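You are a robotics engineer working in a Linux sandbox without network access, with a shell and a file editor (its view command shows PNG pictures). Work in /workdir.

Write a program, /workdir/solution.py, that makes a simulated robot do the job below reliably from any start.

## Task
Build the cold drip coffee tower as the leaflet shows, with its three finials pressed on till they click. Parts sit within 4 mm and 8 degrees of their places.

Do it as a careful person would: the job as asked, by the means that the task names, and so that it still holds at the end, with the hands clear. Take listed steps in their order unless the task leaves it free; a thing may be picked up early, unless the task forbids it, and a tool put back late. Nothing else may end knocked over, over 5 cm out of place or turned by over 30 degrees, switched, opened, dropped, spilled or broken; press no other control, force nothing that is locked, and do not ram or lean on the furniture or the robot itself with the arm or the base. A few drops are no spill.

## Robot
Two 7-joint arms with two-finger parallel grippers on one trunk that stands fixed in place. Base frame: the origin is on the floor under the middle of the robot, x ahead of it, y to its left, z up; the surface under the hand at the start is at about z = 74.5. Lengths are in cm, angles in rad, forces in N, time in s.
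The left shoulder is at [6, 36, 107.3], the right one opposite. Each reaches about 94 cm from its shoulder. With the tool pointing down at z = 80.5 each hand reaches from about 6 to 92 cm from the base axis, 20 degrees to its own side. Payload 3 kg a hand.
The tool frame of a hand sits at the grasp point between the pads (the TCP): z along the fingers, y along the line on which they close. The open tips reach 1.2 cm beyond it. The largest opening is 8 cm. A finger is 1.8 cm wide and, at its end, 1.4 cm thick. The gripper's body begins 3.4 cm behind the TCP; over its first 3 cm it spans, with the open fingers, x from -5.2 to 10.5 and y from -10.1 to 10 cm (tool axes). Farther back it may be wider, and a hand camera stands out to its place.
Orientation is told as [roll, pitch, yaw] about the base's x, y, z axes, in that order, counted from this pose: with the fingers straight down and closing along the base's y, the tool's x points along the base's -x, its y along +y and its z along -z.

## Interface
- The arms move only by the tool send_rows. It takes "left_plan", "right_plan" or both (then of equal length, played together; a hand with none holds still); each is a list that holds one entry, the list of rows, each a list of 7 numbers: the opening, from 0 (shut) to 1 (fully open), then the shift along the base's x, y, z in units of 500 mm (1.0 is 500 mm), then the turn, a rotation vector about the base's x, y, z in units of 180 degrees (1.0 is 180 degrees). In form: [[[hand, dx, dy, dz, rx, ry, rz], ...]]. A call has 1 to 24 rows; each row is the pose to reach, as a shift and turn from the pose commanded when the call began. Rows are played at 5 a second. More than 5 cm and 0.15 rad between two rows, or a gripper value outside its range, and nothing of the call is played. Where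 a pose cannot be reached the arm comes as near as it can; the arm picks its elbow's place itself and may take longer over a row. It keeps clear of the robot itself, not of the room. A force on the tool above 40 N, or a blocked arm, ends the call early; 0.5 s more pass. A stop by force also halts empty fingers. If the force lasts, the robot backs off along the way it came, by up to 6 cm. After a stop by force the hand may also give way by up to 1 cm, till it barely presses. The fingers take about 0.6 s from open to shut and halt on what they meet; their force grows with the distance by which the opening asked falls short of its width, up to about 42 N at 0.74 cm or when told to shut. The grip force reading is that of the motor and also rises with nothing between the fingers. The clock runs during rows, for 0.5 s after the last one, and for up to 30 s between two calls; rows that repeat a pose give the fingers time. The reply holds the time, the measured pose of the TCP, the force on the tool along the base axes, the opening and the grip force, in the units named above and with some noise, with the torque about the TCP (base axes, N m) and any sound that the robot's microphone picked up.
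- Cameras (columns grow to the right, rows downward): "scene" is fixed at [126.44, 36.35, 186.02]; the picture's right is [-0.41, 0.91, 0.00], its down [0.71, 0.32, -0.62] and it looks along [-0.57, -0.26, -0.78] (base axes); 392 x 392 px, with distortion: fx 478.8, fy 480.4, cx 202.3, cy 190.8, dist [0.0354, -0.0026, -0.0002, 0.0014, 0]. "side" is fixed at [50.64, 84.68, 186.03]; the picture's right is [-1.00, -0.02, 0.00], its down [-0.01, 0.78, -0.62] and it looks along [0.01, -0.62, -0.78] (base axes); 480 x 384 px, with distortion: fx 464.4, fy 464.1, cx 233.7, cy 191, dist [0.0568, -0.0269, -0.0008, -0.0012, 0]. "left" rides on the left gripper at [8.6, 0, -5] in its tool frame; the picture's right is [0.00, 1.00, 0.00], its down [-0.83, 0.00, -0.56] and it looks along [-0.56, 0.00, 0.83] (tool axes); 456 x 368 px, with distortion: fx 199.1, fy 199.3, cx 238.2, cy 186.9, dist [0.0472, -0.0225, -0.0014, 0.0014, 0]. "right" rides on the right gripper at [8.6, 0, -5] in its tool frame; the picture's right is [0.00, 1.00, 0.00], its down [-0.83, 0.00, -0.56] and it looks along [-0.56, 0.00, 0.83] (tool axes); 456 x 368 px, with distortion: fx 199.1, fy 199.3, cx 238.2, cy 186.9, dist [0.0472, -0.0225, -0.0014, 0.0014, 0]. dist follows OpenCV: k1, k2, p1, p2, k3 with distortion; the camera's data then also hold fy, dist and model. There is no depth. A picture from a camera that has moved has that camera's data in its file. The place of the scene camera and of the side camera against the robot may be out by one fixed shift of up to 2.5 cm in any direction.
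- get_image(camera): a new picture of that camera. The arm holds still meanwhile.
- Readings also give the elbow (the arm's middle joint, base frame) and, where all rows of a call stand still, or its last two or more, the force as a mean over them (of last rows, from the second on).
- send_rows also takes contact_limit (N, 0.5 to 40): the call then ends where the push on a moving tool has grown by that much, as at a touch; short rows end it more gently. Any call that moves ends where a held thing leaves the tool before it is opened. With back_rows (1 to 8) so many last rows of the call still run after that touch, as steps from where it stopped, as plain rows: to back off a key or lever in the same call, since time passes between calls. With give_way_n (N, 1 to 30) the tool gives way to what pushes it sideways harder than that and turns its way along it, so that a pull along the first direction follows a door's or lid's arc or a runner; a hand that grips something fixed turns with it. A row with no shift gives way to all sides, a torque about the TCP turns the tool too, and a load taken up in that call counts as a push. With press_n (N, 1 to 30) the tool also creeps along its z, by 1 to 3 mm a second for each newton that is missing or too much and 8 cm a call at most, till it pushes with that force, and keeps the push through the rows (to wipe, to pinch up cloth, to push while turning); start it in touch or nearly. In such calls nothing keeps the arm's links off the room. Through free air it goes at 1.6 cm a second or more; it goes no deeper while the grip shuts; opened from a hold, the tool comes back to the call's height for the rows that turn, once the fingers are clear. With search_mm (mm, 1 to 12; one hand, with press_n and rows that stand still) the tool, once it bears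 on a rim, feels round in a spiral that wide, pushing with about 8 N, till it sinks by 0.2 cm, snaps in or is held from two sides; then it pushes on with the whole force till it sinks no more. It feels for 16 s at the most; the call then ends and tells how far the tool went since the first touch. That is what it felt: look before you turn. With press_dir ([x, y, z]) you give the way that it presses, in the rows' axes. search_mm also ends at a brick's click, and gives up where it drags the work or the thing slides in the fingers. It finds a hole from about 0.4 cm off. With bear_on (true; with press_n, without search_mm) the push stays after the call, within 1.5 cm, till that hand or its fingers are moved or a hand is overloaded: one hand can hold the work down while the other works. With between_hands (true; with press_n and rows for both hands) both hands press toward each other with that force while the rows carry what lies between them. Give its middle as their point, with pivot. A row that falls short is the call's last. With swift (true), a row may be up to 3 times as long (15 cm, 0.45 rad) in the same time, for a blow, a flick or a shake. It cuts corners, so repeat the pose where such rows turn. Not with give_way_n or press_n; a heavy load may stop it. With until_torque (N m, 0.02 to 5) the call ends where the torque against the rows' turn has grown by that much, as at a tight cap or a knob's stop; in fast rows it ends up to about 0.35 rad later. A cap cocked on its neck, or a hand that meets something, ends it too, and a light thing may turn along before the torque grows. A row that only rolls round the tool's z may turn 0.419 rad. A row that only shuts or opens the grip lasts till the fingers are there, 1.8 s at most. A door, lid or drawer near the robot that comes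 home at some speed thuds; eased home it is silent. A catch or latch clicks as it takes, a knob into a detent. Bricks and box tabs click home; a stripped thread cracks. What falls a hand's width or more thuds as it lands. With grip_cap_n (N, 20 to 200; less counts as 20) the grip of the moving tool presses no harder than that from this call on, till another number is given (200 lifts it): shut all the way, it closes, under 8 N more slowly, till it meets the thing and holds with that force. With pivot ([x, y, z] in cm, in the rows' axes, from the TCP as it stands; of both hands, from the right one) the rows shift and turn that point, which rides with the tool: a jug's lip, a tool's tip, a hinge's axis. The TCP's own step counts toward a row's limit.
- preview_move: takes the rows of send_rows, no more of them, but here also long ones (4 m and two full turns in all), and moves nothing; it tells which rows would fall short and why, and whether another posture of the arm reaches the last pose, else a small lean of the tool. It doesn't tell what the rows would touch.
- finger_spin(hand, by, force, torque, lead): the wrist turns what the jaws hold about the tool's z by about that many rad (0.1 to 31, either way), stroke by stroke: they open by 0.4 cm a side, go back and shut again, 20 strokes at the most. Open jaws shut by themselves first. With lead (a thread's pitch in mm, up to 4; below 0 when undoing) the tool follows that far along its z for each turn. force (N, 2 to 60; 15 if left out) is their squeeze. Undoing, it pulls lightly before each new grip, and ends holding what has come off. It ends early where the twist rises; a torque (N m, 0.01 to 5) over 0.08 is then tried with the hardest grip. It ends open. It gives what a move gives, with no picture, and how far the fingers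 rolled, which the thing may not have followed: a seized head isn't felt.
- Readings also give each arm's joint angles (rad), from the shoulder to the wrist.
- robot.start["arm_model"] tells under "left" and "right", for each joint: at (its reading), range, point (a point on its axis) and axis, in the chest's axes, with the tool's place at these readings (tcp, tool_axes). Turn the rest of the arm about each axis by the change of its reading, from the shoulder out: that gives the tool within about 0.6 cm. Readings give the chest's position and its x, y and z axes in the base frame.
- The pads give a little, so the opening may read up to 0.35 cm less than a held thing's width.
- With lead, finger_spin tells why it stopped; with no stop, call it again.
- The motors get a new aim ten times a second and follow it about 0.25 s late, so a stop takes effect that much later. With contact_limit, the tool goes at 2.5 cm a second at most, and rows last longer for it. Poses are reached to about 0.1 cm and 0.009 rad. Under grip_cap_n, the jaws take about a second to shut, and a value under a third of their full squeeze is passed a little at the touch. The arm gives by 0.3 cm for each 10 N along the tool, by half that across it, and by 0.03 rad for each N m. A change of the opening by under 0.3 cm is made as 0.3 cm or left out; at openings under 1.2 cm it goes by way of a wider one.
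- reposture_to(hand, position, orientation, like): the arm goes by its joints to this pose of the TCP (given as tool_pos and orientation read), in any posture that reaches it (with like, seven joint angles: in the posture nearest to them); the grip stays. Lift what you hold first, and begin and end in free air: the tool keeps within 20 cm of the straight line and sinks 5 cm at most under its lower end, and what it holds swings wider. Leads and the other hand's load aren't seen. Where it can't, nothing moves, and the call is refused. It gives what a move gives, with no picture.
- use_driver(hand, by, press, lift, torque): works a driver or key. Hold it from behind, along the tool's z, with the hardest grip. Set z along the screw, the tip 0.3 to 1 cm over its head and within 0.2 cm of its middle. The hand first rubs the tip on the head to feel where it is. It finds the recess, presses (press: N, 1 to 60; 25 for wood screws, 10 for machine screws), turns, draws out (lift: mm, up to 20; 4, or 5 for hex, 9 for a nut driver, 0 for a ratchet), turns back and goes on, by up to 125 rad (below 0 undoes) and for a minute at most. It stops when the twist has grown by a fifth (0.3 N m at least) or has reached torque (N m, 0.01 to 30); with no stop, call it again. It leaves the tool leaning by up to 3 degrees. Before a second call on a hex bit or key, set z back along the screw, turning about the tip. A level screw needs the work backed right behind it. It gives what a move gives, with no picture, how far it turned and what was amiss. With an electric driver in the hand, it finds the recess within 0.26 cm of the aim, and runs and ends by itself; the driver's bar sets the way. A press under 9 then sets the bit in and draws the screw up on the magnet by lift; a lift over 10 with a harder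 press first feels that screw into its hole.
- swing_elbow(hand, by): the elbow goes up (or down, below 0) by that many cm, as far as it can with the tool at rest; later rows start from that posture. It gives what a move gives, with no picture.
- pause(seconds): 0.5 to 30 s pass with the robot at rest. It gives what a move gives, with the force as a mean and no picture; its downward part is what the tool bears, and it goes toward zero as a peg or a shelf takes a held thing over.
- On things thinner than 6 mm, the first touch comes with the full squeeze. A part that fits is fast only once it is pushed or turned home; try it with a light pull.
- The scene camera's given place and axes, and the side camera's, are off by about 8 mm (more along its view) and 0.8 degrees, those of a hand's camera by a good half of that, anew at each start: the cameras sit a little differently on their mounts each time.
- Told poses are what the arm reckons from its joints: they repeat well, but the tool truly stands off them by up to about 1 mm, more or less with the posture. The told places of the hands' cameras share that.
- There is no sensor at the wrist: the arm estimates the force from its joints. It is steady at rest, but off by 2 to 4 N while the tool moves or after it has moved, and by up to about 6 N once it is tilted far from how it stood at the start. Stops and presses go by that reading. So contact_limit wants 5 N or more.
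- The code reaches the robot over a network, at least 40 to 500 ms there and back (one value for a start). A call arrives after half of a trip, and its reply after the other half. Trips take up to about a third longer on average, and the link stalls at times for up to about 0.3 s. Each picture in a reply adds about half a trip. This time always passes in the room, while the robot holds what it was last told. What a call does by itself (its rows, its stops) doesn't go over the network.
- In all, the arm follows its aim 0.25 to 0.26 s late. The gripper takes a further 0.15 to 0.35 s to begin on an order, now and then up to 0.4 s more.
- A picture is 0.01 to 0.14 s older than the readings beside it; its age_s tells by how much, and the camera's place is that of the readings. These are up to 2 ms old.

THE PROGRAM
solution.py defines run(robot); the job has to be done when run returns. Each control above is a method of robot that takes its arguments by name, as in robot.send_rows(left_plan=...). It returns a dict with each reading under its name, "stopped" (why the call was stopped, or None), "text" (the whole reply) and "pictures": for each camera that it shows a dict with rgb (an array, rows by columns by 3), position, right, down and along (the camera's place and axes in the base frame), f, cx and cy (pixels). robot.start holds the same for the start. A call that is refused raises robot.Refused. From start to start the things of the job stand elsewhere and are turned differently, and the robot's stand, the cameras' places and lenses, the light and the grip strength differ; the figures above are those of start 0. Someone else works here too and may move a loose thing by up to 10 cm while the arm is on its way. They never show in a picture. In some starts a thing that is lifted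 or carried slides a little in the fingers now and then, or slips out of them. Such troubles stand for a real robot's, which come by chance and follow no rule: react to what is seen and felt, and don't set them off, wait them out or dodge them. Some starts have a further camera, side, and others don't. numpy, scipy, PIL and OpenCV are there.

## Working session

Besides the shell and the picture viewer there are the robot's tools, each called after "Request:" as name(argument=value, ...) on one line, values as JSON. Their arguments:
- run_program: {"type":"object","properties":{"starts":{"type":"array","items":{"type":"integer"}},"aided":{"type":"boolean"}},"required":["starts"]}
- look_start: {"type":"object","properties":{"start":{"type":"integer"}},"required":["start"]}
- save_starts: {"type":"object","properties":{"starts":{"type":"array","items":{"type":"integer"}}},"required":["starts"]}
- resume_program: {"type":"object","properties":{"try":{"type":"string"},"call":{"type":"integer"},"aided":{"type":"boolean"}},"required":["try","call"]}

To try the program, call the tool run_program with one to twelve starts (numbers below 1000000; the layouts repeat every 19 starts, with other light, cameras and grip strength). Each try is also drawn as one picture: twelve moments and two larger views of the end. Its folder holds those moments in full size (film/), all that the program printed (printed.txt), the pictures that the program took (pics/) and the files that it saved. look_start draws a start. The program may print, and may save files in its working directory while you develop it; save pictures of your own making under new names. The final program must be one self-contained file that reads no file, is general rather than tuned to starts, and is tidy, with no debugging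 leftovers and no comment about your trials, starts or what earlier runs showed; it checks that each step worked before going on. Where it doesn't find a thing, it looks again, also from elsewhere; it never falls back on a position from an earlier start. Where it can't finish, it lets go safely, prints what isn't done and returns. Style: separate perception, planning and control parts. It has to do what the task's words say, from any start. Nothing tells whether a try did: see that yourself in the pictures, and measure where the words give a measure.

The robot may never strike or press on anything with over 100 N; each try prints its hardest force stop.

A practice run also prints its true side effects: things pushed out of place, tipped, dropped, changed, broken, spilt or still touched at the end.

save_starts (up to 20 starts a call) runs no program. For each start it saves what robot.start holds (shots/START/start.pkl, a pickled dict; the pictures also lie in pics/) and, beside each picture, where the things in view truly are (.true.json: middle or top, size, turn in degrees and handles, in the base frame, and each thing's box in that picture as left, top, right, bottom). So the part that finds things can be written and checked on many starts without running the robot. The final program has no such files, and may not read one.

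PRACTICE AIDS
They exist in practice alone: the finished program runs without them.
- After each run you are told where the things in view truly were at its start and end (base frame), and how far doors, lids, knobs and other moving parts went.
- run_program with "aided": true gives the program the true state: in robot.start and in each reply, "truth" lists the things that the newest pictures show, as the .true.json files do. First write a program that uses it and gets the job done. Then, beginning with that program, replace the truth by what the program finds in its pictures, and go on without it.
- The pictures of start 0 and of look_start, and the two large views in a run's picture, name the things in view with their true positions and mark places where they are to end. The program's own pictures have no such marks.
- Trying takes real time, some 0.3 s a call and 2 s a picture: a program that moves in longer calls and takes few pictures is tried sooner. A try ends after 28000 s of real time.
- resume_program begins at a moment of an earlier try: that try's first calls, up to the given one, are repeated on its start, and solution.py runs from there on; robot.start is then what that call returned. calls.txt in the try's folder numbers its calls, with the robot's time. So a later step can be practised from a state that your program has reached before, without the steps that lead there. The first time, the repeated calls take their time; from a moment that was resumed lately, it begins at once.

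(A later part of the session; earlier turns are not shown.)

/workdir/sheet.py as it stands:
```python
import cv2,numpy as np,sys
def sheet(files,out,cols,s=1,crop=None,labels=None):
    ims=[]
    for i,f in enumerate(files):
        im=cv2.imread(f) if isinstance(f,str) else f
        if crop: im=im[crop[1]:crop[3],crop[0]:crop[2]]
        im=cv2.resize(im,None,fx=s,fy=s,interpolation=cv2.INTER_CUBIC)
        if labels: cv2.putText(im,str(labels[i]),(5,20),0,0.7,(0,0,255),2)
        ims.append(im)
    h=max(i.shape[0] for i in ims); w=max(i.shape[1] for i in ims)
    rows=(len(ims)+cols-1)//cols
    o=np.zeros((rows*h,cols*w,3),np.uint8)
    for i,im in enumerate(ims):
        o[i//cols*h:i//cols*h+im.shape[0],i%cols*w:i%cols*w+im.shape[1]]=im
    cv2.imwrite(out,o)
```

```bash
cd /workdir; ls -R runs/003_start0; cat runs/003_start0/calls.txt; python3 -c "
from sheet import *
import glob
sheet(sorted(glob.glob('runs/003_start0/pics/*left.png'))[-4:],'v/a.png',2,2)
"
```

```text
runs/003_start0:
calls.txt
film
film.png
pics
printed.txt
solution.py

runs/003_start0/film:
00_0s.png
01_0s.png
02_0s.png
03_7s.png
04_7s.png
05_7s.png
06_7s.png
07_7s.png
08_7s.png
09_7s.png
10_7s.png
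11_7s.png

runs/003_start0/pics:
000_left.json
000_left.png
000_right.json
000_right.png
000_scene.json
000_scene.png
000_side.json
000_side.png
002_left.json
002_left.png
004_left.json
004_left.png
006_left.json
006_left.png
009_left.json
009_left.png
1 1.6 s send_rows
2 1.7 s get_image
3 3.1 s send_rows
4 3.2 s get_image
5 4.8 s send_rows
6 4.9 s get_image
7 6.9 s send_rows
8 7.0 s get_image
```

View /workdir/v/a.png

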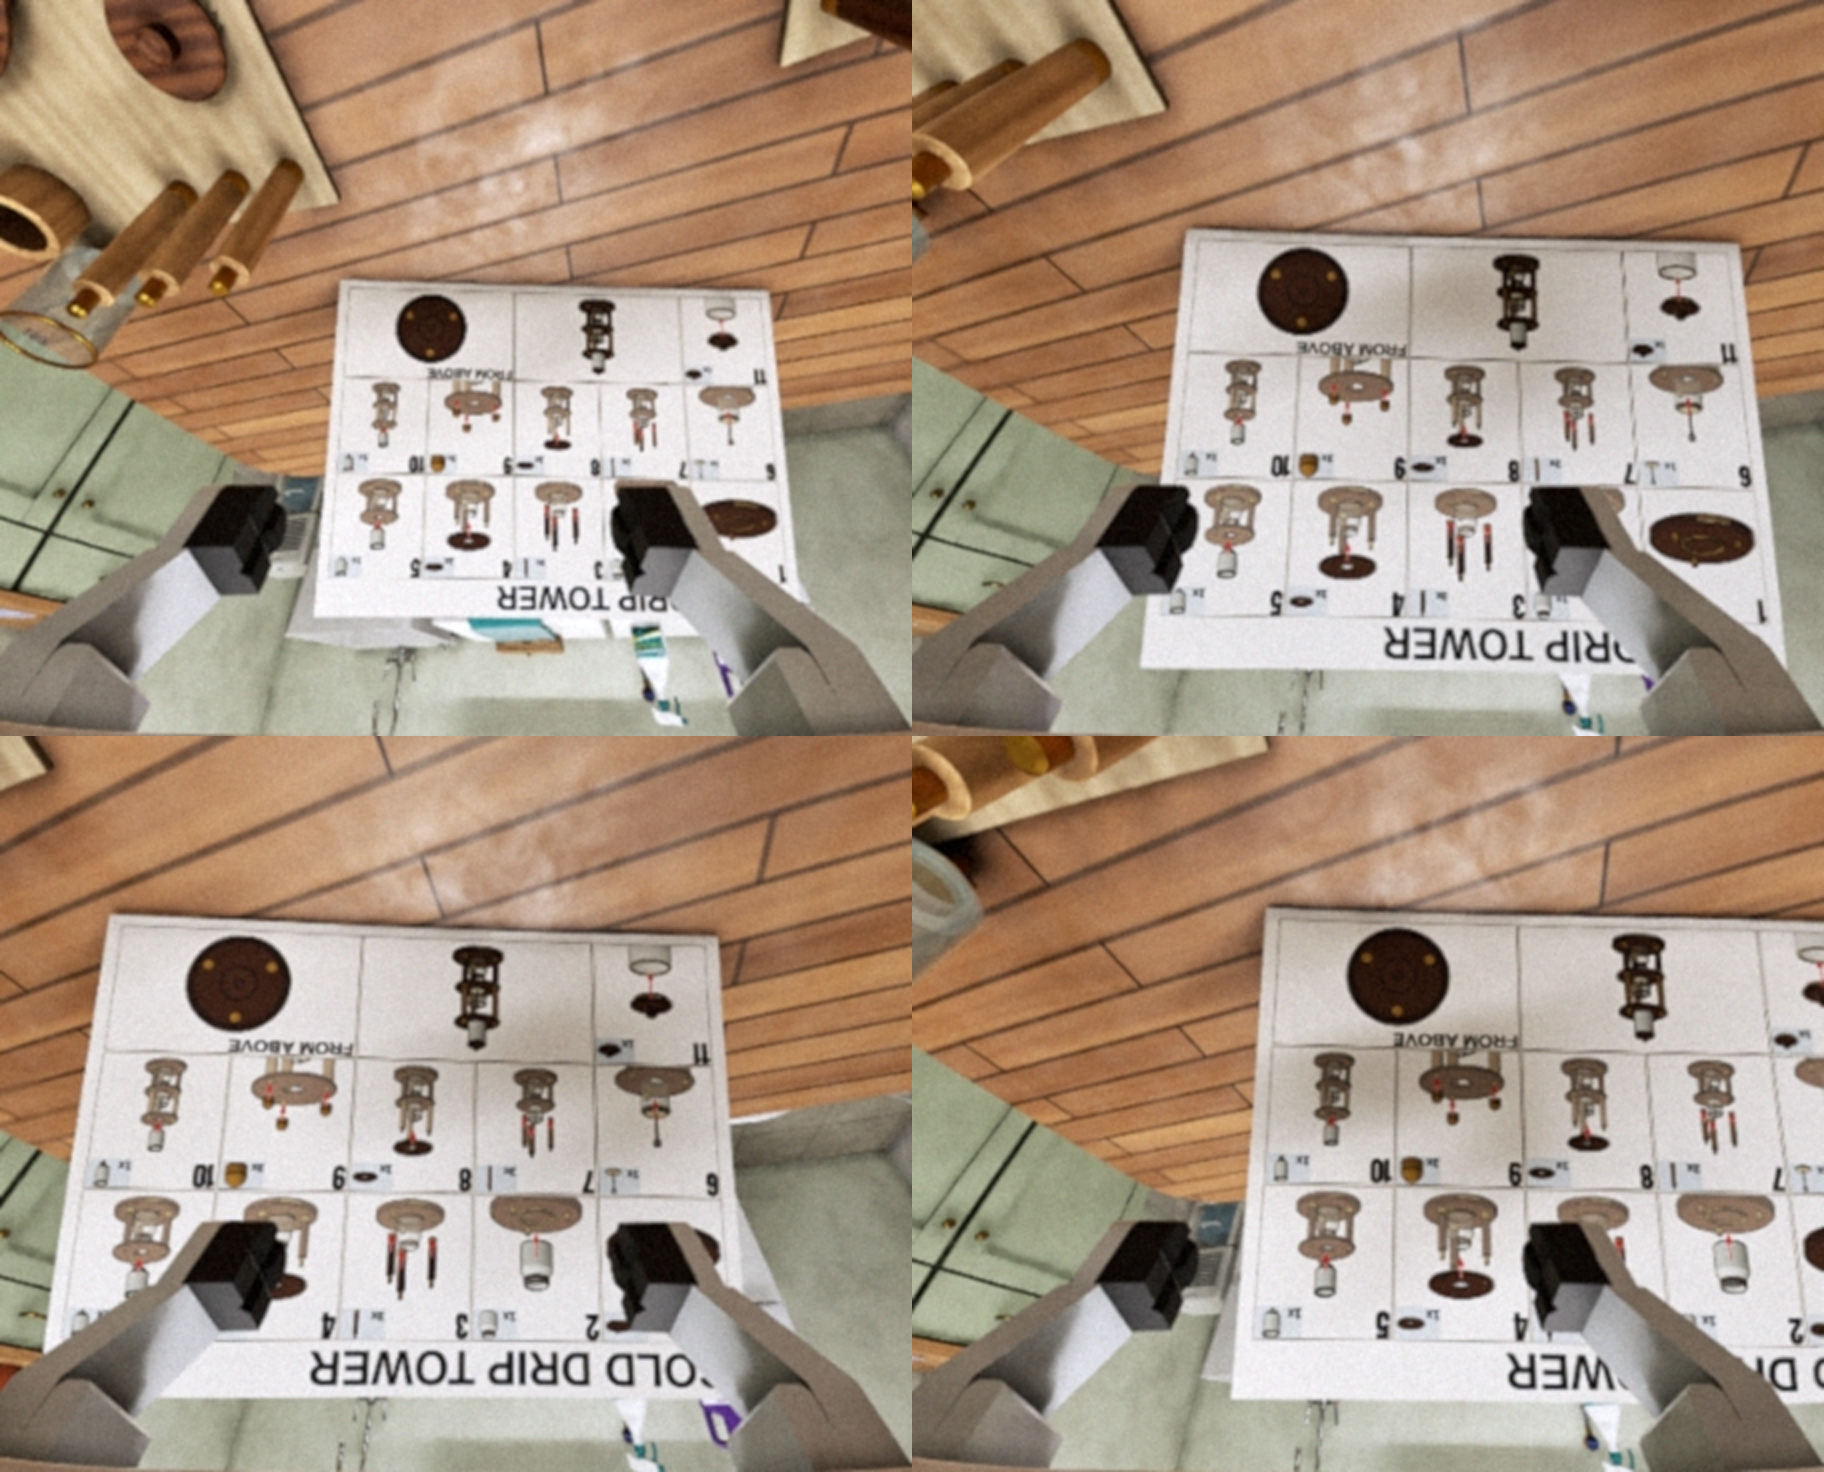

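```bash
cd /workdir; cat > cam.py <<'E'
import json,numpy as np,cv2
class Cam:
    def __init__(s,d):
        if isinstance(d,str):
            s.img=cv2.imread(d); d=json.load(open(d.replace('.png','.json')))
        s.p=np.array(d['position'],float); s.R=np.array([d['right'],d['down'],d['along']],float).T
        s.K=np.array([[d['f'],0,d['cx']],[0,d['fy'],d['cy']],[0,0,1.]]); s.D=np.array(d['dist'],float)
    def ray(s,uv):
        n=cv2.undistortPoints(np.array(uv,float).reshape(-1,1,2),s.K,s.D).reshape(-1,2)
        r=np.c_[n,np.ones(len(n))]@s.R.T
        return r/np.linalg.norm(r,axis=1)[:,None]
    def onz(s,uv,z):
        r=s.ray(uv); return s.p+r*((z-s.p[2])/r[:,2])[:,None]
    def proj(s,P):
        c=(np.array(P,float).reshape(-1,3)-s.p)@s.R
        return cv2.projectPoints(c,np.zeros(3),np.zeros(3),s.K,s.D)[0].reshape(-1,2)
def tri(cs,uvs):
    A=np.zeros((3,3));b=np.zeros(3)
    for c,uv in zip(cs,uvs):
        r=c.ray(uv)[0];M=np.eye(3)-np.outer(r,r);A+=M;b+=M@c.p
    return np.linalg.solve(A,b)
E
python3 -c "
from cam import *
c=[Cam(f'runs/003_start0/pics/{k}_left.png') for k in ['002','004','006','009']]
def u(x,y,i): return ((x-912*(i%2))/2,(y-736*(i//2))/2)
for pts in [[(339,281),(1186,229),(111,913),(1267,908)],[(769,291),(1739,243),(718,936)],[(314,616),(1141,667),(42,1395),(1232,1397)]]:
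    print(tri(c,[u(*p,i) for i,p in enumerate(pts)]))
"
```

```text
[ 72.28064992 -16.91388072  74.78435698]
[85.69538371 22.54562958 75.33567617]
[ 86.6873127  -22.15682208 100.73477467]
```

```bash
cd /workdir; cat > explib.py <<'E'
import numpy as np, os, sys, pickle, time
from scipy.spatial.transform import Rotation as Rot
R0=np.diag([-1.,1.,-1.])
CAMT=np.array([8.6,0,-5.]); CAMR=np.array([[0,1,0],[-.8272,0,-.562],[-.562,0,.8272]]).T
def rpy(o): return Rot.from_euler('xyz',o).as_matrix()@R0
def campose(p,along,down):
    along=np.array(along,float);along/=np.linalg.norm(along)
    down=np.array(down,float);down-=along*(down@along);down/=np.linalg.norm(down)
    Rc=np.array([np.cross(down,along),down,along]).T
    R=Rc@CAMR.T
    return np.array(p)-R@CAMT,R
class H:
    def __init__(s,robot,side):
        s.r=robot; s.side=side; s.last=robot.start; s.open=1.0; s.verbose=True
    def pose(s):
        return np.array(s.last[s.side+'_tool_pos']), rpy(s.last[s.side+'_orientation'])
    def go(s,p,R,step=4.0,**kw):
        p0,Rr=s.pose(); d=np.array(p)-p0; w=Rot.from_matrix(R@Rr.T).as_rotvec()
        n=max(1,int(np.ceil(max(np.linalg.norm(d)/step,np.linalg.norm(w)/0.13))))
        k=0
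        while k<n:
            m=min(23,n-k)
            rows=[[s.open,*(d*(i+1)/n/50),*(w*(i+1)/n/np.pi)] for i in range(m)]
            rows.append(rows[-1])
            s.last=s.r.send_rows(**{s.side+'_plan':[rows]},**kw); k+=m
            if s.verbose: print(s.side,'stopped',s.last['stopped'],s.last[s.side+'_tool_pos'],s.last[s.side+'_orientation'],'want',np.round(p,2),'F',s.last[s.side+'_force'],'t',s.last['time_s'])
            if s.last['stopped']: break
    def grip(s,o,**kw):
        s.open=o
        s.last=s.r.send_rows(**{s.side+'_plan':[[[o,0,0,0,0,0,0]]]},**kw)
        print('grip',s.last[s.side+'_finger_gap'],s.last[s.side+'_gripper_force'],s.last['time_s'])
    def pic(s): return s.r.get_image(camera=s.side)
E
cat > solution.py <<'E'
import sys; sys.path.insert(0,'/workdir')
from explib import *
def run(robot):
    L=H(robot,'left')
    A=np.array([72.28,-16.9,74.8]);B=np.array([85.7,22.5,75.3]);C=np.array([86.69,-22.16,100.7])
    u=B-A;v=C-A;n=np.cross(v,u);n/=np.linalg.norm(n)
    if n[0]>0:n=-n
    print(n)
    L.verbose=False
    for i,b in enumerate([0.72,0.45,0.18]):
        for a in [0.12,0.31,0.5,0.69,0.88][::(1 if i%2==0 else -1)]:
            c=A+a*u+b*v
            al=-n+np.array([0,0,-0.25])
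            al/=np.linalg.norm(al)
            p,R=campose(c-al*13.5,al,[0,0,1])
            if i==0 and a==0.12: L.go((62,0,106),R); L.go(p+[-5,0,5],R)
            L.go(p,R); L.pic()
    L.go(L.pose()[0]+[-5,0,15],R)
E
```

```text
(no output)
```

Request:
run_program(starts=[0])

```text
start 0: the program ran to its end; ended at 24 s after 33 calls; force stops 0; side effects: none; picture: runs/004_start0/film.png
truly, at the start (base frame, cm): drip tower base middle [44.1, 3.4, 76.3], turned 85.0 degrees; drip carafe middle [51.9, 23.2, 79.3], turned -86.0 degrees; short tower post middle [62.9, 30.4, 81.8], turned -86.0 degrees; long tower post middle [63.0, -14.3, 82.4], turned -96.0 degrees; short tower post middle [63.2, 25.9, 81.8], turned -86.0 degrees; long tower post middle [62.5, -18.7, 82.4], turned -96.0 degrees; short tower post middle [63.5, 21.5, 81.8], turned -86.0 degrees; long tower post middle [62.0, -23.2, 82.4], turned -96.0 degrees; tower deck middle [46.0, 36.5, 77.1], turned -86.0 degrees; tower deck middle [44.8, -28.6, 77.1], turned -96.0 degrees; grounds glass middle [74.6, 38.3, 77.3], turned 104.0 degrees; filter stone middle [36.3, 23.6, 78.6], turned 28.0 degrees; water flask middle [65.1, -33.0, 80.4], turned 3.0 degrees; flask lid middle [54.3, -15.8, 77.0], turned -96.0 degrees; finial middle [46.0, -10.5, 76.5], turned -60.0 degrees; finial middle [41.7, -16.2, 76.5], turned -90.0 degrees
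truly, at the end (base frame, cm): drip tower base middle [44.1, 3.4, 76.3], turned 85.0 degrees; drip carafe middle [51.9, 23.2, 79.3], turned -86.0 degrees; short tower post middle [62.9, 30.4, 81.8], turned -86.0 degrees; long tower post middle [63.0, -14.3, 82.4], turned -96.0 degrees; short tower post middle [63.2, 25.9, 81.8], turned -86.0 degrees; long tower post middle [62.5, -18.7, 82.4], turned -96.0 degrees; short tower post middle [63.5, 21.5, 81.8], turned -86.0 degrees; long tower post middle [62.0, -23.2, 82.4], turned -96.0 degrees; tower deck middle [46.0, 36.5, 77.1], turned -86.0 degrees; tower deck middle [44.8, -28.6, 77.1], turned -96.0 degrees; grounds glass middle [74.6, 38.3, 77.3], turned 104.0 degrees; filter stone middle [36.3, 23.6, 78.6], turned 28.0 degrees; water flask middle [65.1, -33.0, 80.4], turned 3.0 degrees; flask lid middle [54.3, -15.8, 77.0], turned -96.0 degrees; finial middle [46.0, -10.5, 76.5], turned -60.0 degrees; finial middle [41.7, -16.2, 76.5], turned -90.0 degrees
[-0.81650198  0.27164299  0.50944539]
```

```bash
cd /workdir; python3 -c "
from cam import *
import glob
A=np.array([72.28,-16.9,74.8]);B=np.array([85.7,22.5,75.3]);C=np.array([86.69,-22.16,100.7])
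u=B-A;v=C-A
W,Hh=1680,1200
a,b=np.meshgrid(1-np.arange(W)/W,1-np.arange(Hh)/Hh)
P=A+a[...,None]*u+b[...,None]*v
best=np.full((Hh,W),1e9);out=np.zeros((Hh,W,3),np.uint8)
for f in sorted(glob.glob('runs/004_start0/pics/*left.png'))[1:]:
    c=Cam(f)
    q=(P-c.p)@c.R; x=q[...,0]/q[...,2];y=q[...,1]/q[...,2];r2=x*x+y*y;k=1+c.D[0]*r2+c.D[1]*r2*r2
    U=(x*k*c.K[0,0]+c.K[0,2]).astype('f');V=(y*k*c.K[1,1]+c.K[1,2]).astype('f')
    im=cv2.remap(c.img,U,V,cv2.INTER_CUBIC)
    s=x*x+(y+0.2)**2+1e3*(V>240)+1e3*(r2>1.5)
    m=s<best;best[m]=s[m];out[m]=im[m]
cv2.imwrite('v/leaflet.png',out)
"
```

```text
(no output)
```

View /workdir/v/leaflet.png

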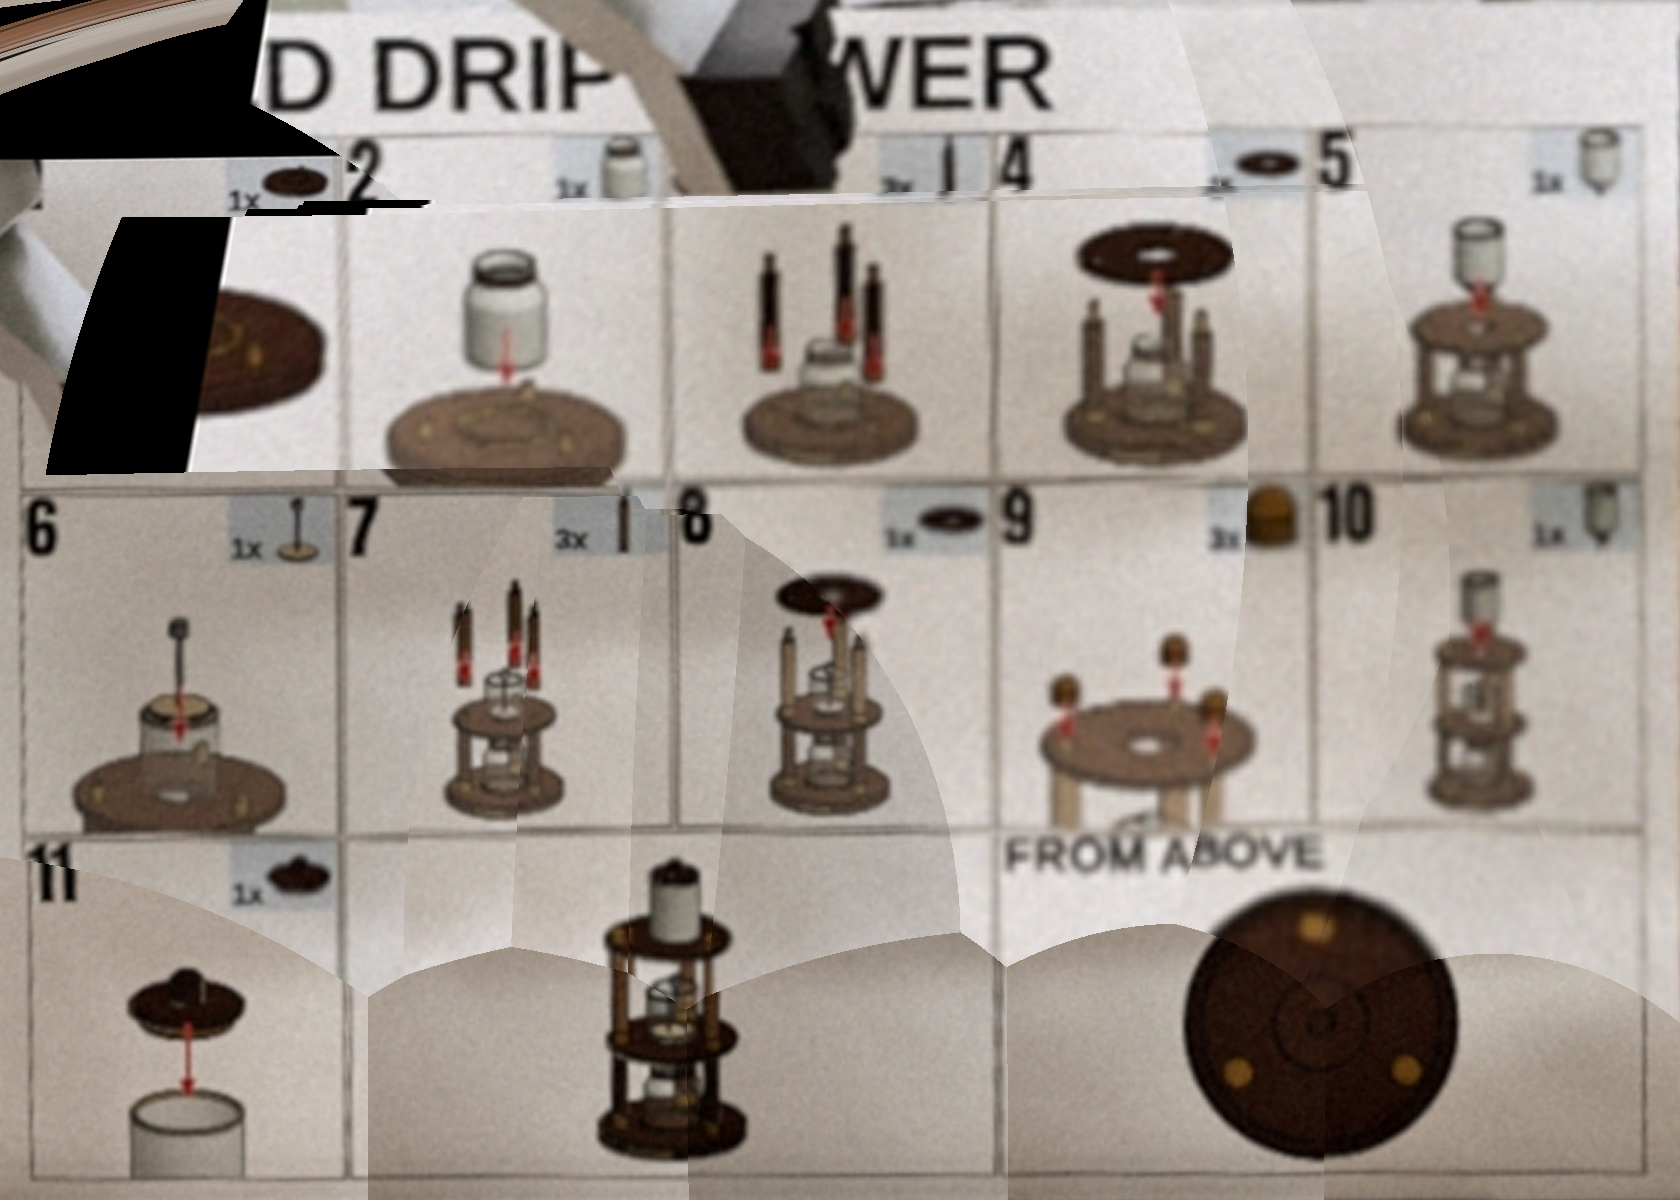

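```bash
cd /workdir; cat > explib.py <<'E'
import numpy as np, os, sys, pickle, time, json
from scipy.spatial.transform import Rotation as Rot
R0=np.diag([-1.,1.,-1.])
CAMT=np.array([8.6,0,-5.]); CAMR=np.array([[0,1,0],[-.8272,0,-.562],[-.562,0,.8272]]).T
def rpy(o): return Rot.from_euler('xyz',o).as_matrix()@R0
def ypr(yaw,pitch=0,roll=0): return rpy(np.radians([roll,pitch,yaw]))
def campose(p,along,down):
    along=np.array(along,float);along/=np.linalg.norm(along)
    down=np.array(down,float);down-=along*(down@along);down/=np.linalg.norm(down)
    Rc=np.array([np.cross(down,along),down,along]).T
    R=Rc@CAMR.T
    return np.array(p)-R@CAMT,R
def look(target,dist,yaw,pitch=0,up=0.0,roll=0):
    R=ypr(yaw,pitch,roll); Rc=R@CAMR
    d=Rc@np.array([0,-up,1.]); d/=np.linalg.norm(d)
    return np.array(target)-d*dist-R@CAMT,R
LOG=[]
def save(): pickle.dump(LOG,open('log.pkl','wb'))
class H:
    def __init__(s,robot,side):
        s.r=robot; s.side=side; s.last=robot.start; s.open=robot.start[side+'_finger_gap']/8.01; s.open=min(1,s.open); s.verbose=True
        s.p,s.R=s.pose()
    def pose(s):
        return np.array(s.last[s.side+'_tool_pos']), rpy(s.last[s.side+'_orientation'])
    def show(s,tag=''):
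        l=s.last;k=s.side
        print(k[0],tag,'st',l['stopped'],l[k+'_tool_pos'],l[k+'_orientation'],'cmd',np.round(s.p,2),'F',l[k+'_force'],'gap',l[k+'_finger_gap'],l[k+'_gripper_force'],'t',l['time_s'],l.get('sound',''))
    def go(s,p,R=None,step=4.0,**kw):
        if R is None:R=s.R
        p0,Rr=s.p,s.R; d=np.array(p)-p0; w=Rot.from_matrix(R@Rr.T).as_rotvec()
        n=max(1,int(np.ceil(max(np.linalg.norm(d)/step,np.linalg.norm(w)/0.13))))
        k=0
        while k<n:
            m=min(23,n-k)
            rows=[[s.open,*(d*(i+1)/n/50),*(w*(i+1)/n/np.pi)] for i in range(m)]
            rows.append(rows[-1])
            s.last=s.r.send_rows(**{s.side+'_plan':[rows]},**kw); k+=m
            if s.last['stopped']: break
        s.p,s.R=np.array(p,float),R
        if s.verbose or s.last['stopped']: s.show()
        if s.last['stopped'] or np.linalg.norm(s.pose()[0]-s.p)>0.5: 
            print('  >>',[x for x in s.last['text'].split('\n') if not x.startswith(('left_','right_','chest','time_s'))]); s.p,s.R=s.pose()
    def grip(s,o,**kw):
        s.open=o
        s.last=s.r.send_rows(**{s.side+'_plan':[[[o,0,0,0,0,0,0]]]},**kw)
        if s.verbose: s.show('grip')
    def pic(s,tag='',cam=None):
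        r=s.r.get_image(camera=cam or s.side)
        LOG.append(dict(tag=tag,side=cam or s.side,pic=r['pictures'][cam or s.side],truth=r.get('truth'),read={k:v for k,v in s.last.items() if k not in('pictures','truth','text')},cmd=(s.p,s.R)))
        return r
E
cat > solution.py <<'E'
import sys; sys.path.insert(0,'/workdir')
from explib import *
def run(robot):
    T={}
    for t in robot.start['truth']['things'] if isinstance(robot.start['truth'],dict) else robot.start['truth']:
        T.setdefault(t['name'],[]).append(t)
    base=np.array(T['drip tower base'][0]['centre'])
    L=H(robot,'left');R=H(robot,'right')
    L.verbose=R.verbose=False
    def visit(h,tgt,specs,tag):
        first=True
        for d,yaw,pitch,up in specs:
            p,Rm=look(tgt,d,yaw,pitch,up)
            if first or True:
                h.go([*h.p[:2],max(h.p[2],95)]); h.go([*p[:2],max(95,p[2])],Rm); first=False
            h.go(p,Rm); h.pic(tag)
    R.go((45,-40,108))
    cal=[(24,0,0,0),(24,-50,0,0),(24,-90,10,0.1),(20,-45,25,0),(26,0,30,-0.1),(24,50,10,0.1),(24,85,0,0),(18,30,0,0.2),(28,0,-15,0.2),(15,0,0,0.1)]
    visit(L,base,cal,'cal')
    for o in (0.5,0.25,0,1): L.grip(o); L.pic('fing')
    visit(L,T['drip carafe'][0]['centre'],[(17,0,0,0),(16,0,20,0.1)],'carafe')
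    visit(L,T['filter stone'][0]['centre'],[(16,0,0,0),(16,-70,0,0),(14,0,-20,0.3)],'stone')
    decks=sorted([t['centre'] for t in T['tower deck']],key=lambda c:-c[1])
    visit(L,decks[0],[(16,0,0,0),(16,0,25,0.1),(19,0,-25,0.3)],'deck')
    ps=np.mean([t['centre'] for t in T['short tower post']],0)
    visit(L,ps+[0,0,3],[(16,0,0,0),(15,0,-25,0.3)],'posts')
    visit(L,T['grounds glass'][0]['centre'],[(15,0,0,0),(15,0,25,0.1),(15,70,15,0.1)],'glass')
    L.go([*L.p[:2],105]);L.go((45,45,108),ypr(0))
    visit(R,base,[(d,-y,p,u) for d,y,p,u in cal],'cal')
    for o in (0.5,0.25,0,1): R.grip(o); R.pic('fing')
    visit(R,T['finial'][0]['centre'],[(13,0,0,0.1),(13,-30,-20,0.4)],'finial')
    visit(R,T['flask lid'][0]['centre'],[(15,-60,0,0.3),(17,0,-10,0.6)],'lid')
    visit(R,decks[1],[(16,0,0,0),(16,0,25,0.1)],'deck')
    ps=np.mean([t['centre'] for t in T['long tower post']],0)
    visit(R,ps+[0,0,3],[(17,0,0,0),(16,0,-25,0.3)],'posts')
    visit(R,T['water flask'][0]['centre'],[(17,0,0,0),(17,-50,-20,0.3),(18,-80,-30,0.3)],'flask')
    R.go([*R.p[:2],105])
    save()
E
```

```text
(no output)
```

Request:
run_program(starts=[0,13], aided=true)

```text
start 0: the program ran to its end; ended at 222 s after 196 calls; force stops 0; side effects: none; picture: runs/005_start0/film.png
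truly, at the start (base frame, cm): drip tower base middle [44.1, 3.4, 76.3], turned 85.0 degrees; drip carafe middle [51.9, 23.2, 79.3], turned -86.0 degrees; short tower post middle [62.9, 30.4, 81.8], turned -86.0 degrees; long tower post middle [63.0, -14.3, 82.4], turned -96.0 degrees; short tower post middle [63.2, 25.9, 81.8], turned -86.0 degrees; long tower post middle [62.5, -18.7, 82.4], turned -96.0 degrees; short tower post middle [63.5, 21.5, 81.8], turned -86.0 degrees; long tower post middle [62.0, -23.2, 82.4], turned -96.0 degrees; tower deck middle [46.0, 36.5, 77.1], turned -86.0 degrees; tower deck middle [44.8, -28.6, 77.1], turned -96.0 degrees; grounds glass middle [74.6, 38.3, 77.3], turned 104.0 degrees; filter stone middle [36.3, 23.6, 78.6], turned 28.0 degrees; water flask middle [65.1, -33.0, 80.4], turned 3.0 degrees; flask lid middle [54.3, -15.8, 77.0], turned -96.0 degrees; finial middle [46.0, -10.5, 76.5], turned -60.0 degrees; finial middle [41.7, -16.2, 76.5], turned -90.0 degrees
truly, at the end (base frame, cm): drip tower base middle [44.1, 3.4, 76.3], turned 85.0 degrees; drip carafe middle [51.9, 23.2, 79.3], turned -86.0 degrees; short tower post middle [62.9, 30.4, 81.8], turned -86.0 degrees; long tower post middle [63.0, -14.3, 82.4], turned -96.0 degrees; short tower post middle [63.2, 25.9, 81.8], turned -86.0 degrees; long tower post middle [62.5, -18.7, 82.4], turned -96.0 degrees; short tower post middle [63.5, 21.5, 81.8], turned -86.0 degrees; long tower post middle [62.0, -23.2, 82.4], turned -96.0 degrees; tower deck middle [46.0, 36.5, 77.1], turned -86.0 degrees; tower deck middle [44.8, -28.6, 77.1], turned -96.0 degrees; grounds glass middle [74.6, 38.3, 77.3], turned 104.0 degrees; filter stone middle [36.3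, 23.6, 78.6], turned 28.0 degrees; water flask middle [65.1, -33.0, 80.4], turned 3.0 degrees; flask lid middle [54.3, -15.8, 77.0], turned -96.0 degrees; finial middle [46.0, -10.5, 76.5], turned -60.0 degrees; finial middle [41.7, -16.2, 76.5], turned -90.0 degrees
  >> ['left hand out of reach, approached as far as the arm can: row 4 (row 4: the arm is stretched; short by 1.0 cm and 0.087 rad)', "left joints allow a turn about the tool's z of: [3.491, -2.269]"]
  >> ['left hand out of reach, approached as far as the arm can: row 1 (row 1: the arm is stretched; short by 1.2 cm and 0.017 rad)', "left joints allow a turn about the tool's z of: [3.665, -2.094]"]
  >> ['left hand out of reach, approached as far as the arm can: row 1 (row 1: the arm is stretched; short by 0.9 cm and 0.0 rad)', "left joints allow a turn about the tool's z of: [3.665, -2.094]"]

start 13: the program ran to its end; ended at 235 s after 196 calls; force stops 0; side effects: none; picture: runs/005_start13/film.png
truly, at the start (base frame, cm): drip tower base middle [60.7, 8.8, 76.3], turned -103.0 degrees; drip carafe middle [67.1, 24.8, 79.3], turned -110.0 degrees; short tower post middle [75.4, 36.8, 81.8], turned -81.0 degrees; long tower post middle [73.0, -8.0, 82.4], turned -90.0 degrees; short tower post middle [76.1, 32.4, 81.8], turned -81.0 degrees; long tower post middle [73.0, -12.5, 82.4], turned -90.0 degrees; short tower post middle [76.9, 28.0, 81.8], turned -81.0 degrees; long tower post middle [73.0, -17.0, 82.4], turned -90.0 degrees; tower deck middle [58.0, 41.3, 77.1], turned -81.0 degrees; tower deck middle [56.5, -24.2, 77.1], turned -90.0 degrees; grounds glass middle [85.3, 46.4, 77.3], turned -80.0 degrees; filter stone middle [56.2, 27.1, 79.1], turned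 -81.0 degrees; water flask middle [75.3, -34.3, 80.4], turned -114.0 degrees; flask lid middle [64.5, -10.5, 77.0], turned -90.0 degrees; finial middle [57.0, -8.0, 76.5], turned -90.0 degrees; finial middle [54.5, -12.5, 76.5], turned -90.0 degrees
truly, at the end (base frame, cm): drip tower base middle [60.7, 8.8, 76.3], turned -103.0 degrees; drip carafe middle [67.1, 24.8, 79.3], turned -110.0 degrees; short tower post middle [75.4, 36.8, 81.8], turned -81.0 degrees; long tower post middle [73.0, -8.0, 82.4], turned -90.0 degrees; short tower post middle [76.1, 32.4, 81.8], turned -81.0 degrees; long tower post middle [73.0, -12.5, 82.4], turned -90.0 degrees; short tower post middle [76.9, 28.0, 81.8], turned -81.0 degrees; long tower post middle [73.0, -17.0, 82.4], turned -90.0 degrees; tower deck middle [58.0, 41.3, 77.1], turned -81.0 degrees; tower deck middle [56.5, -24.2, 77.1], turned -90.0 degrees; grounds glass middle [85.3, 46.4, 77.3], turned -80.0 degrees; filter stone middle [56.2, 27.1, 79.1], turned -81.0 degrees; water flask middle [75.3, -34.3, 80.4], turned -114.0 degrees; flask lid middle [67.9, -14.5, 77.0], turned -91.0 degrees; finial middle [57.0, -8.0, 76.5], turned -90.0 degrees; finial middle [54.5, -12.5, 76.5], turned -90.0 degrees
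  >> ['left hand out of reach, approached as far as the arm can: row 1 (row 1: the arm is stretched; short by 1.2 cm and 0.105 rad)', "left joints allow a turn about the tool's z of: [3.491, -2.269]"]
  >> ['left hand out of reach, approached as far as the arm can: row 1 (row 1: the arm is stretched; short by 2.9 cm and 0.105 rad)', "left joints allow a turn about the tool's z of: [3.491, -2.269]"]
  >> ['left hand out of reach, approached as far as the arm can: row 1 (row 1: the arm is stretched; short by 0.3 cm and 0.105 rad)', "left joints allow a turn about the tool's z of: [3.491, -2.269]"]
  >> ['left hand out of reach, approached as far as the arm can: row 1 (row 1: the arm is stretched; short by 0.8 cm and 0.087 rad)', "left joints allow a turn about the tool's z of: [3.665, -2.094]"]
  >> ['left hand out of reach, approached as far as the arm can: row 1 (row 1: the arm is stretched; short by 1.2 cm and 0.0 rad)', "left joints allow a turn about the tool's z of: [3.665, -2.094]"]
  >> ['right hand out of reach, approached as far as the arm can: row 6 (row 6: the arm is stretched; short by 0.5 cm and 0.122 rad)', "right joints allow a turn about the tool's z of: [2.443, -3.316]"]
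  >> ['right hand out of reach, approached as far as the arm can: row 1 (row 1: the arm is stretched; short by 2.4 cm and 0.087 rad)', "right joints allow a turn about the tool's z of: [2.269, -3.491]"]
  >> ['right hand out of reach, approached as far as the arm can: row 1 (row 1: the arm is stretched; short by 0.1 cm and 0.122 rad)', "right joints allow a turn about the tool's z of: [2.269, -3.491]"]
  >> ['right hand out of reach, approached as far as the arm can: row 1 (row 1: the arm is stretched; short by 0.2 cm and 0.07 rad)', "right joints allow a turn about the tool's z of: [2.269, -3.491]"]
```

```bash
ls -l --time-style=full-iso /workdir/runs/*/solution.py /workdir/runs/*/log.pkl
```

```text
-rw-r--r-- 1 agent agent     1576 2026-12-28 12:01:36.069410265 +0000 /workdir/runs/002_start0/solution.py
-rw-r--r-- 1 agent agent     1573 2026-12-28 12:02:06.081693676 +0000 /workdir/runs/003_start0/solution.py
-rw-r--r-- 1 agent agent      698 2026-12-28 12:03:07.889064512 +0000 /workdir/runs/004_start0/solution.py
-rw-r--r-- 1 agent agent 26386392 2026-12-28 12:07:44.561755426 +0000 /workdir/runs/005_start0/log.pkl
-rw-r--r-- 1 agent agent     2077 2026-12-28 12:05:10.589355989 +0000 /workdir/runs/005_start0/solution.py
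-rw-r--r-- 1 agent agent 26386777 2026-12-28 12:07:53.025755735 +0000 /workdir/runs/005_start13/log.pkl
-rw-r--r-- 1 agent agent     2077 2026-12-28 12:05:10.772165488 +0000 /workdir/runs/005_start13/solution.py
```

```bash
cd /workdir; cat > show.py <<'E'
import pickle,sys,cv2
from sheet import *
L=pickle.load(open(sys.argv[1]+'/log.pkl','rb'))
idx=eval(sys.argv[2]); cols=int(sys.argv[3]); s=float(sys.argv[4])
crop=eval(sys.argv[5]) if len(sys.argv)>5 else None
sheet([L[i]['pic']['rgb'][...,::-1].copy() for i in idx],'v/a.png',cols,s,crop,[f"{i} {L[i]['tag']}" for i in idx])
E
python3 -c "
import pickle
L=pickle.load(open('runs/005_start0/log.pkl','rb'));print([(i,l['tag']) for i,l in enumerate(L)])"
python3 show.py runs/005_start0 "[9,14,15,16,18,19,21,23,24,25,26,12]" 4 1.25 "(40,0,420,368)"
```

```text
[(0, 'cal'), (1, 'cal'), (2, 'cal'), (3, 'cal'), (4, 'cal'), (5, 'cal'), (6, 'cal'), (7, 'cal'), (8, 'cal'), (9, 'cal'), (10, 'fing'), (11, 'fing'), (12, 'fing'), (13, 'fing'), (14, 'carafe'), (15, 'carafe'), (16, 'stone'), (17, 'stone'), (18, 'stone'), (19, 'deck'), (20, 'deck'), (21, 'deck'), (22, 'posts'), (23, 'posts'), (24, 'glass'), (25, 'glass'), (26, 'glass'), (27, 'cal'), (28, 'cal'), (29, 'cal'), (30, 'cal'), (31, 'cal'), (32, 'cal'), (33, 'cal'), (34, 'cal'), (35, 'cal'), (36, 'cal'), (37, 'fing'), (38, 'fing'), (39, 'fing'), (40, 'fing'), (41, 'finial'), (42, 'finial'), (43, 'lid'), (44, 'lid'), (45, 'deck'), (46, 'deck'), (47, 'posts'), (48, 'posts'), (49, 'flask'), (50, 'flask'), (51, 'flask')]
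```

View /workdir/v/a.png

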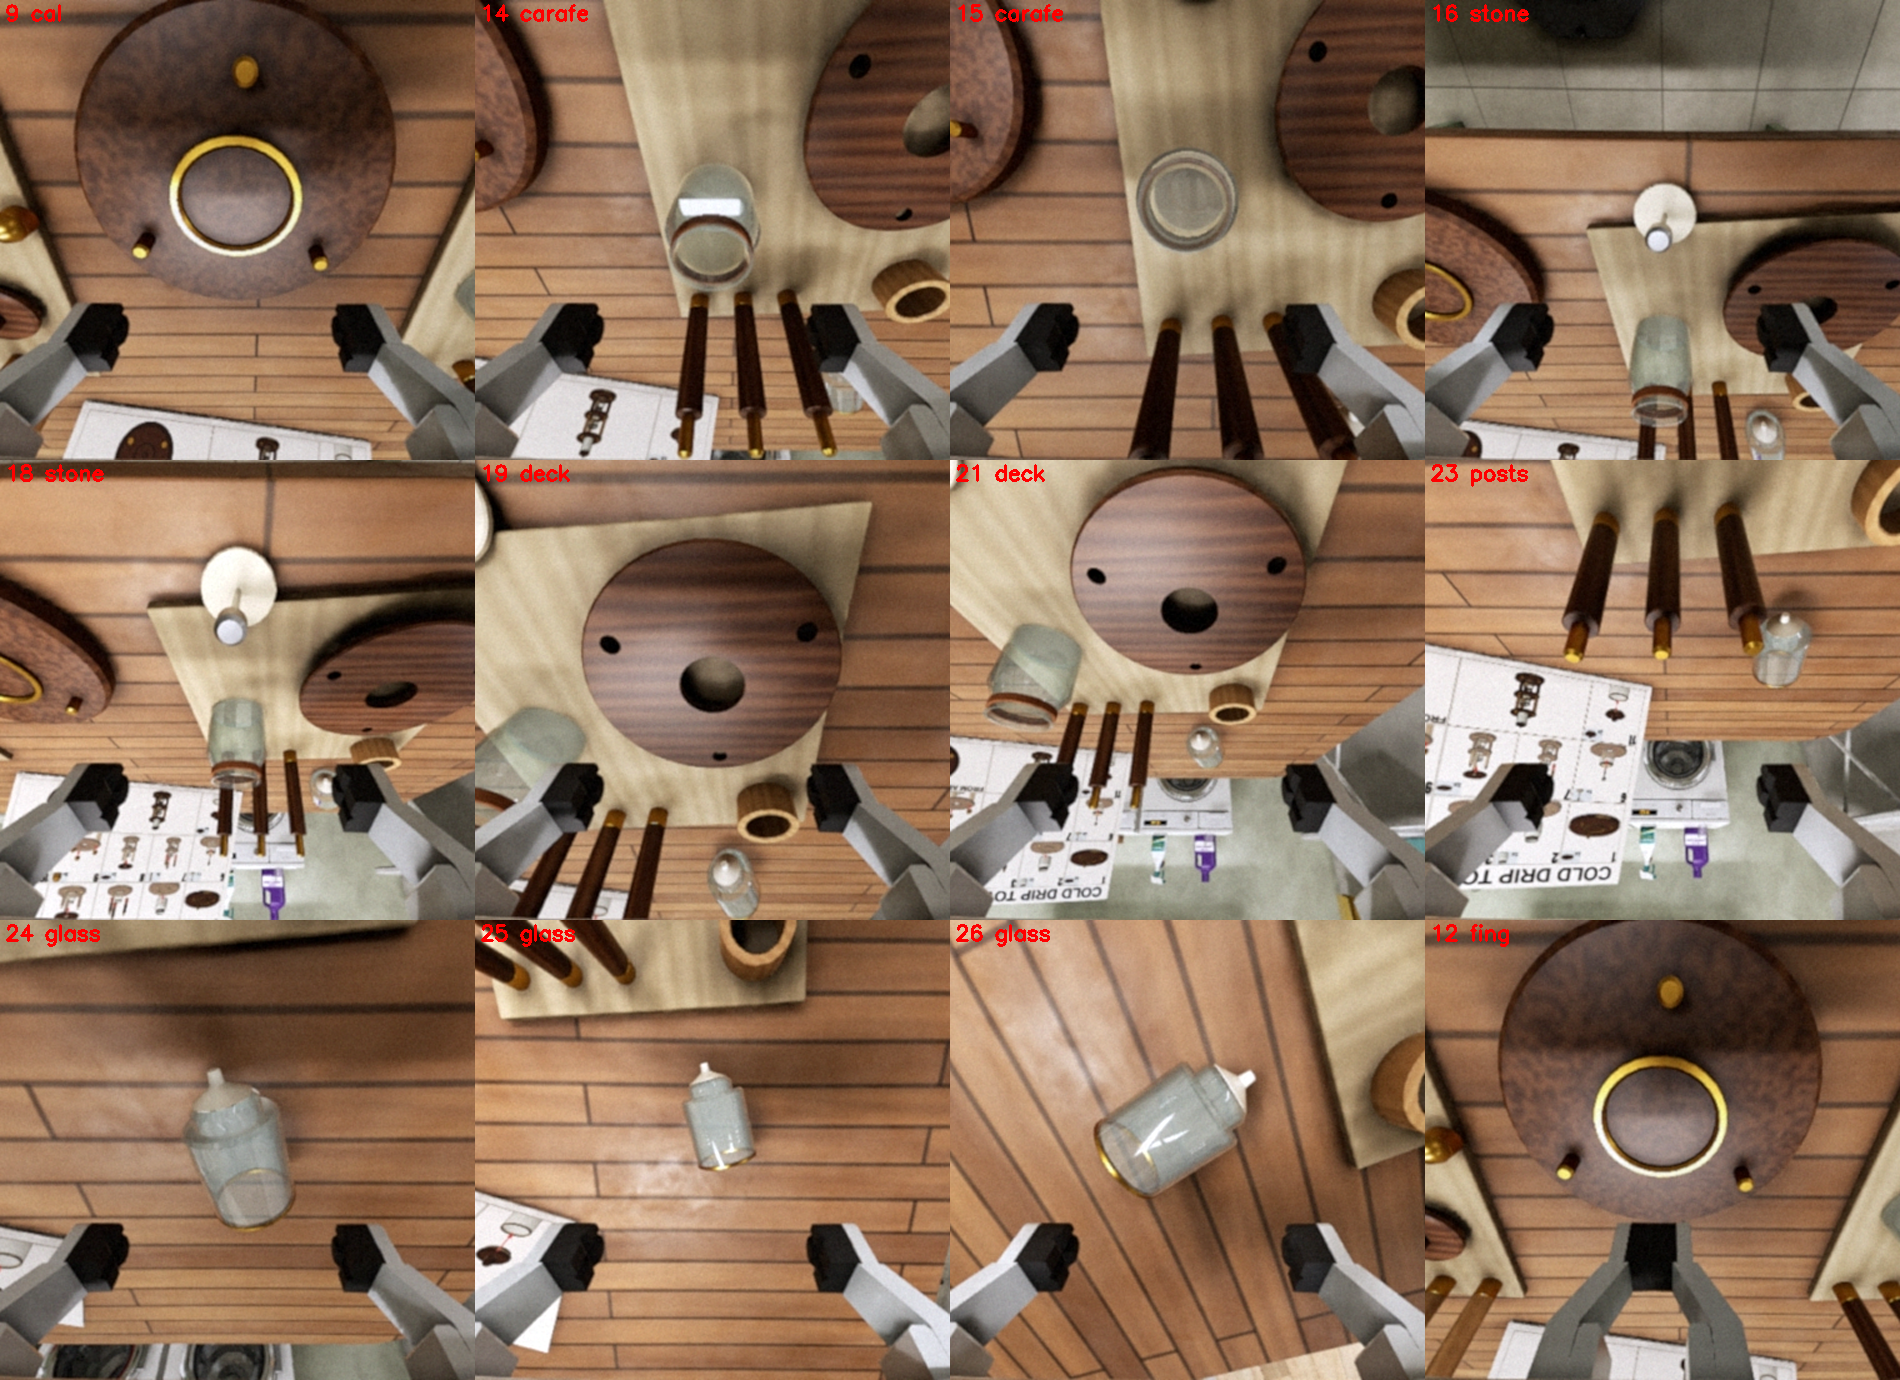

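```bash
cd /workdir; python3 show.py runs/005_start0 "[41,42,43,44,48,49,50,51]" 4 1.3 "(60,0,420,368)"
```

```text
(no output)
```

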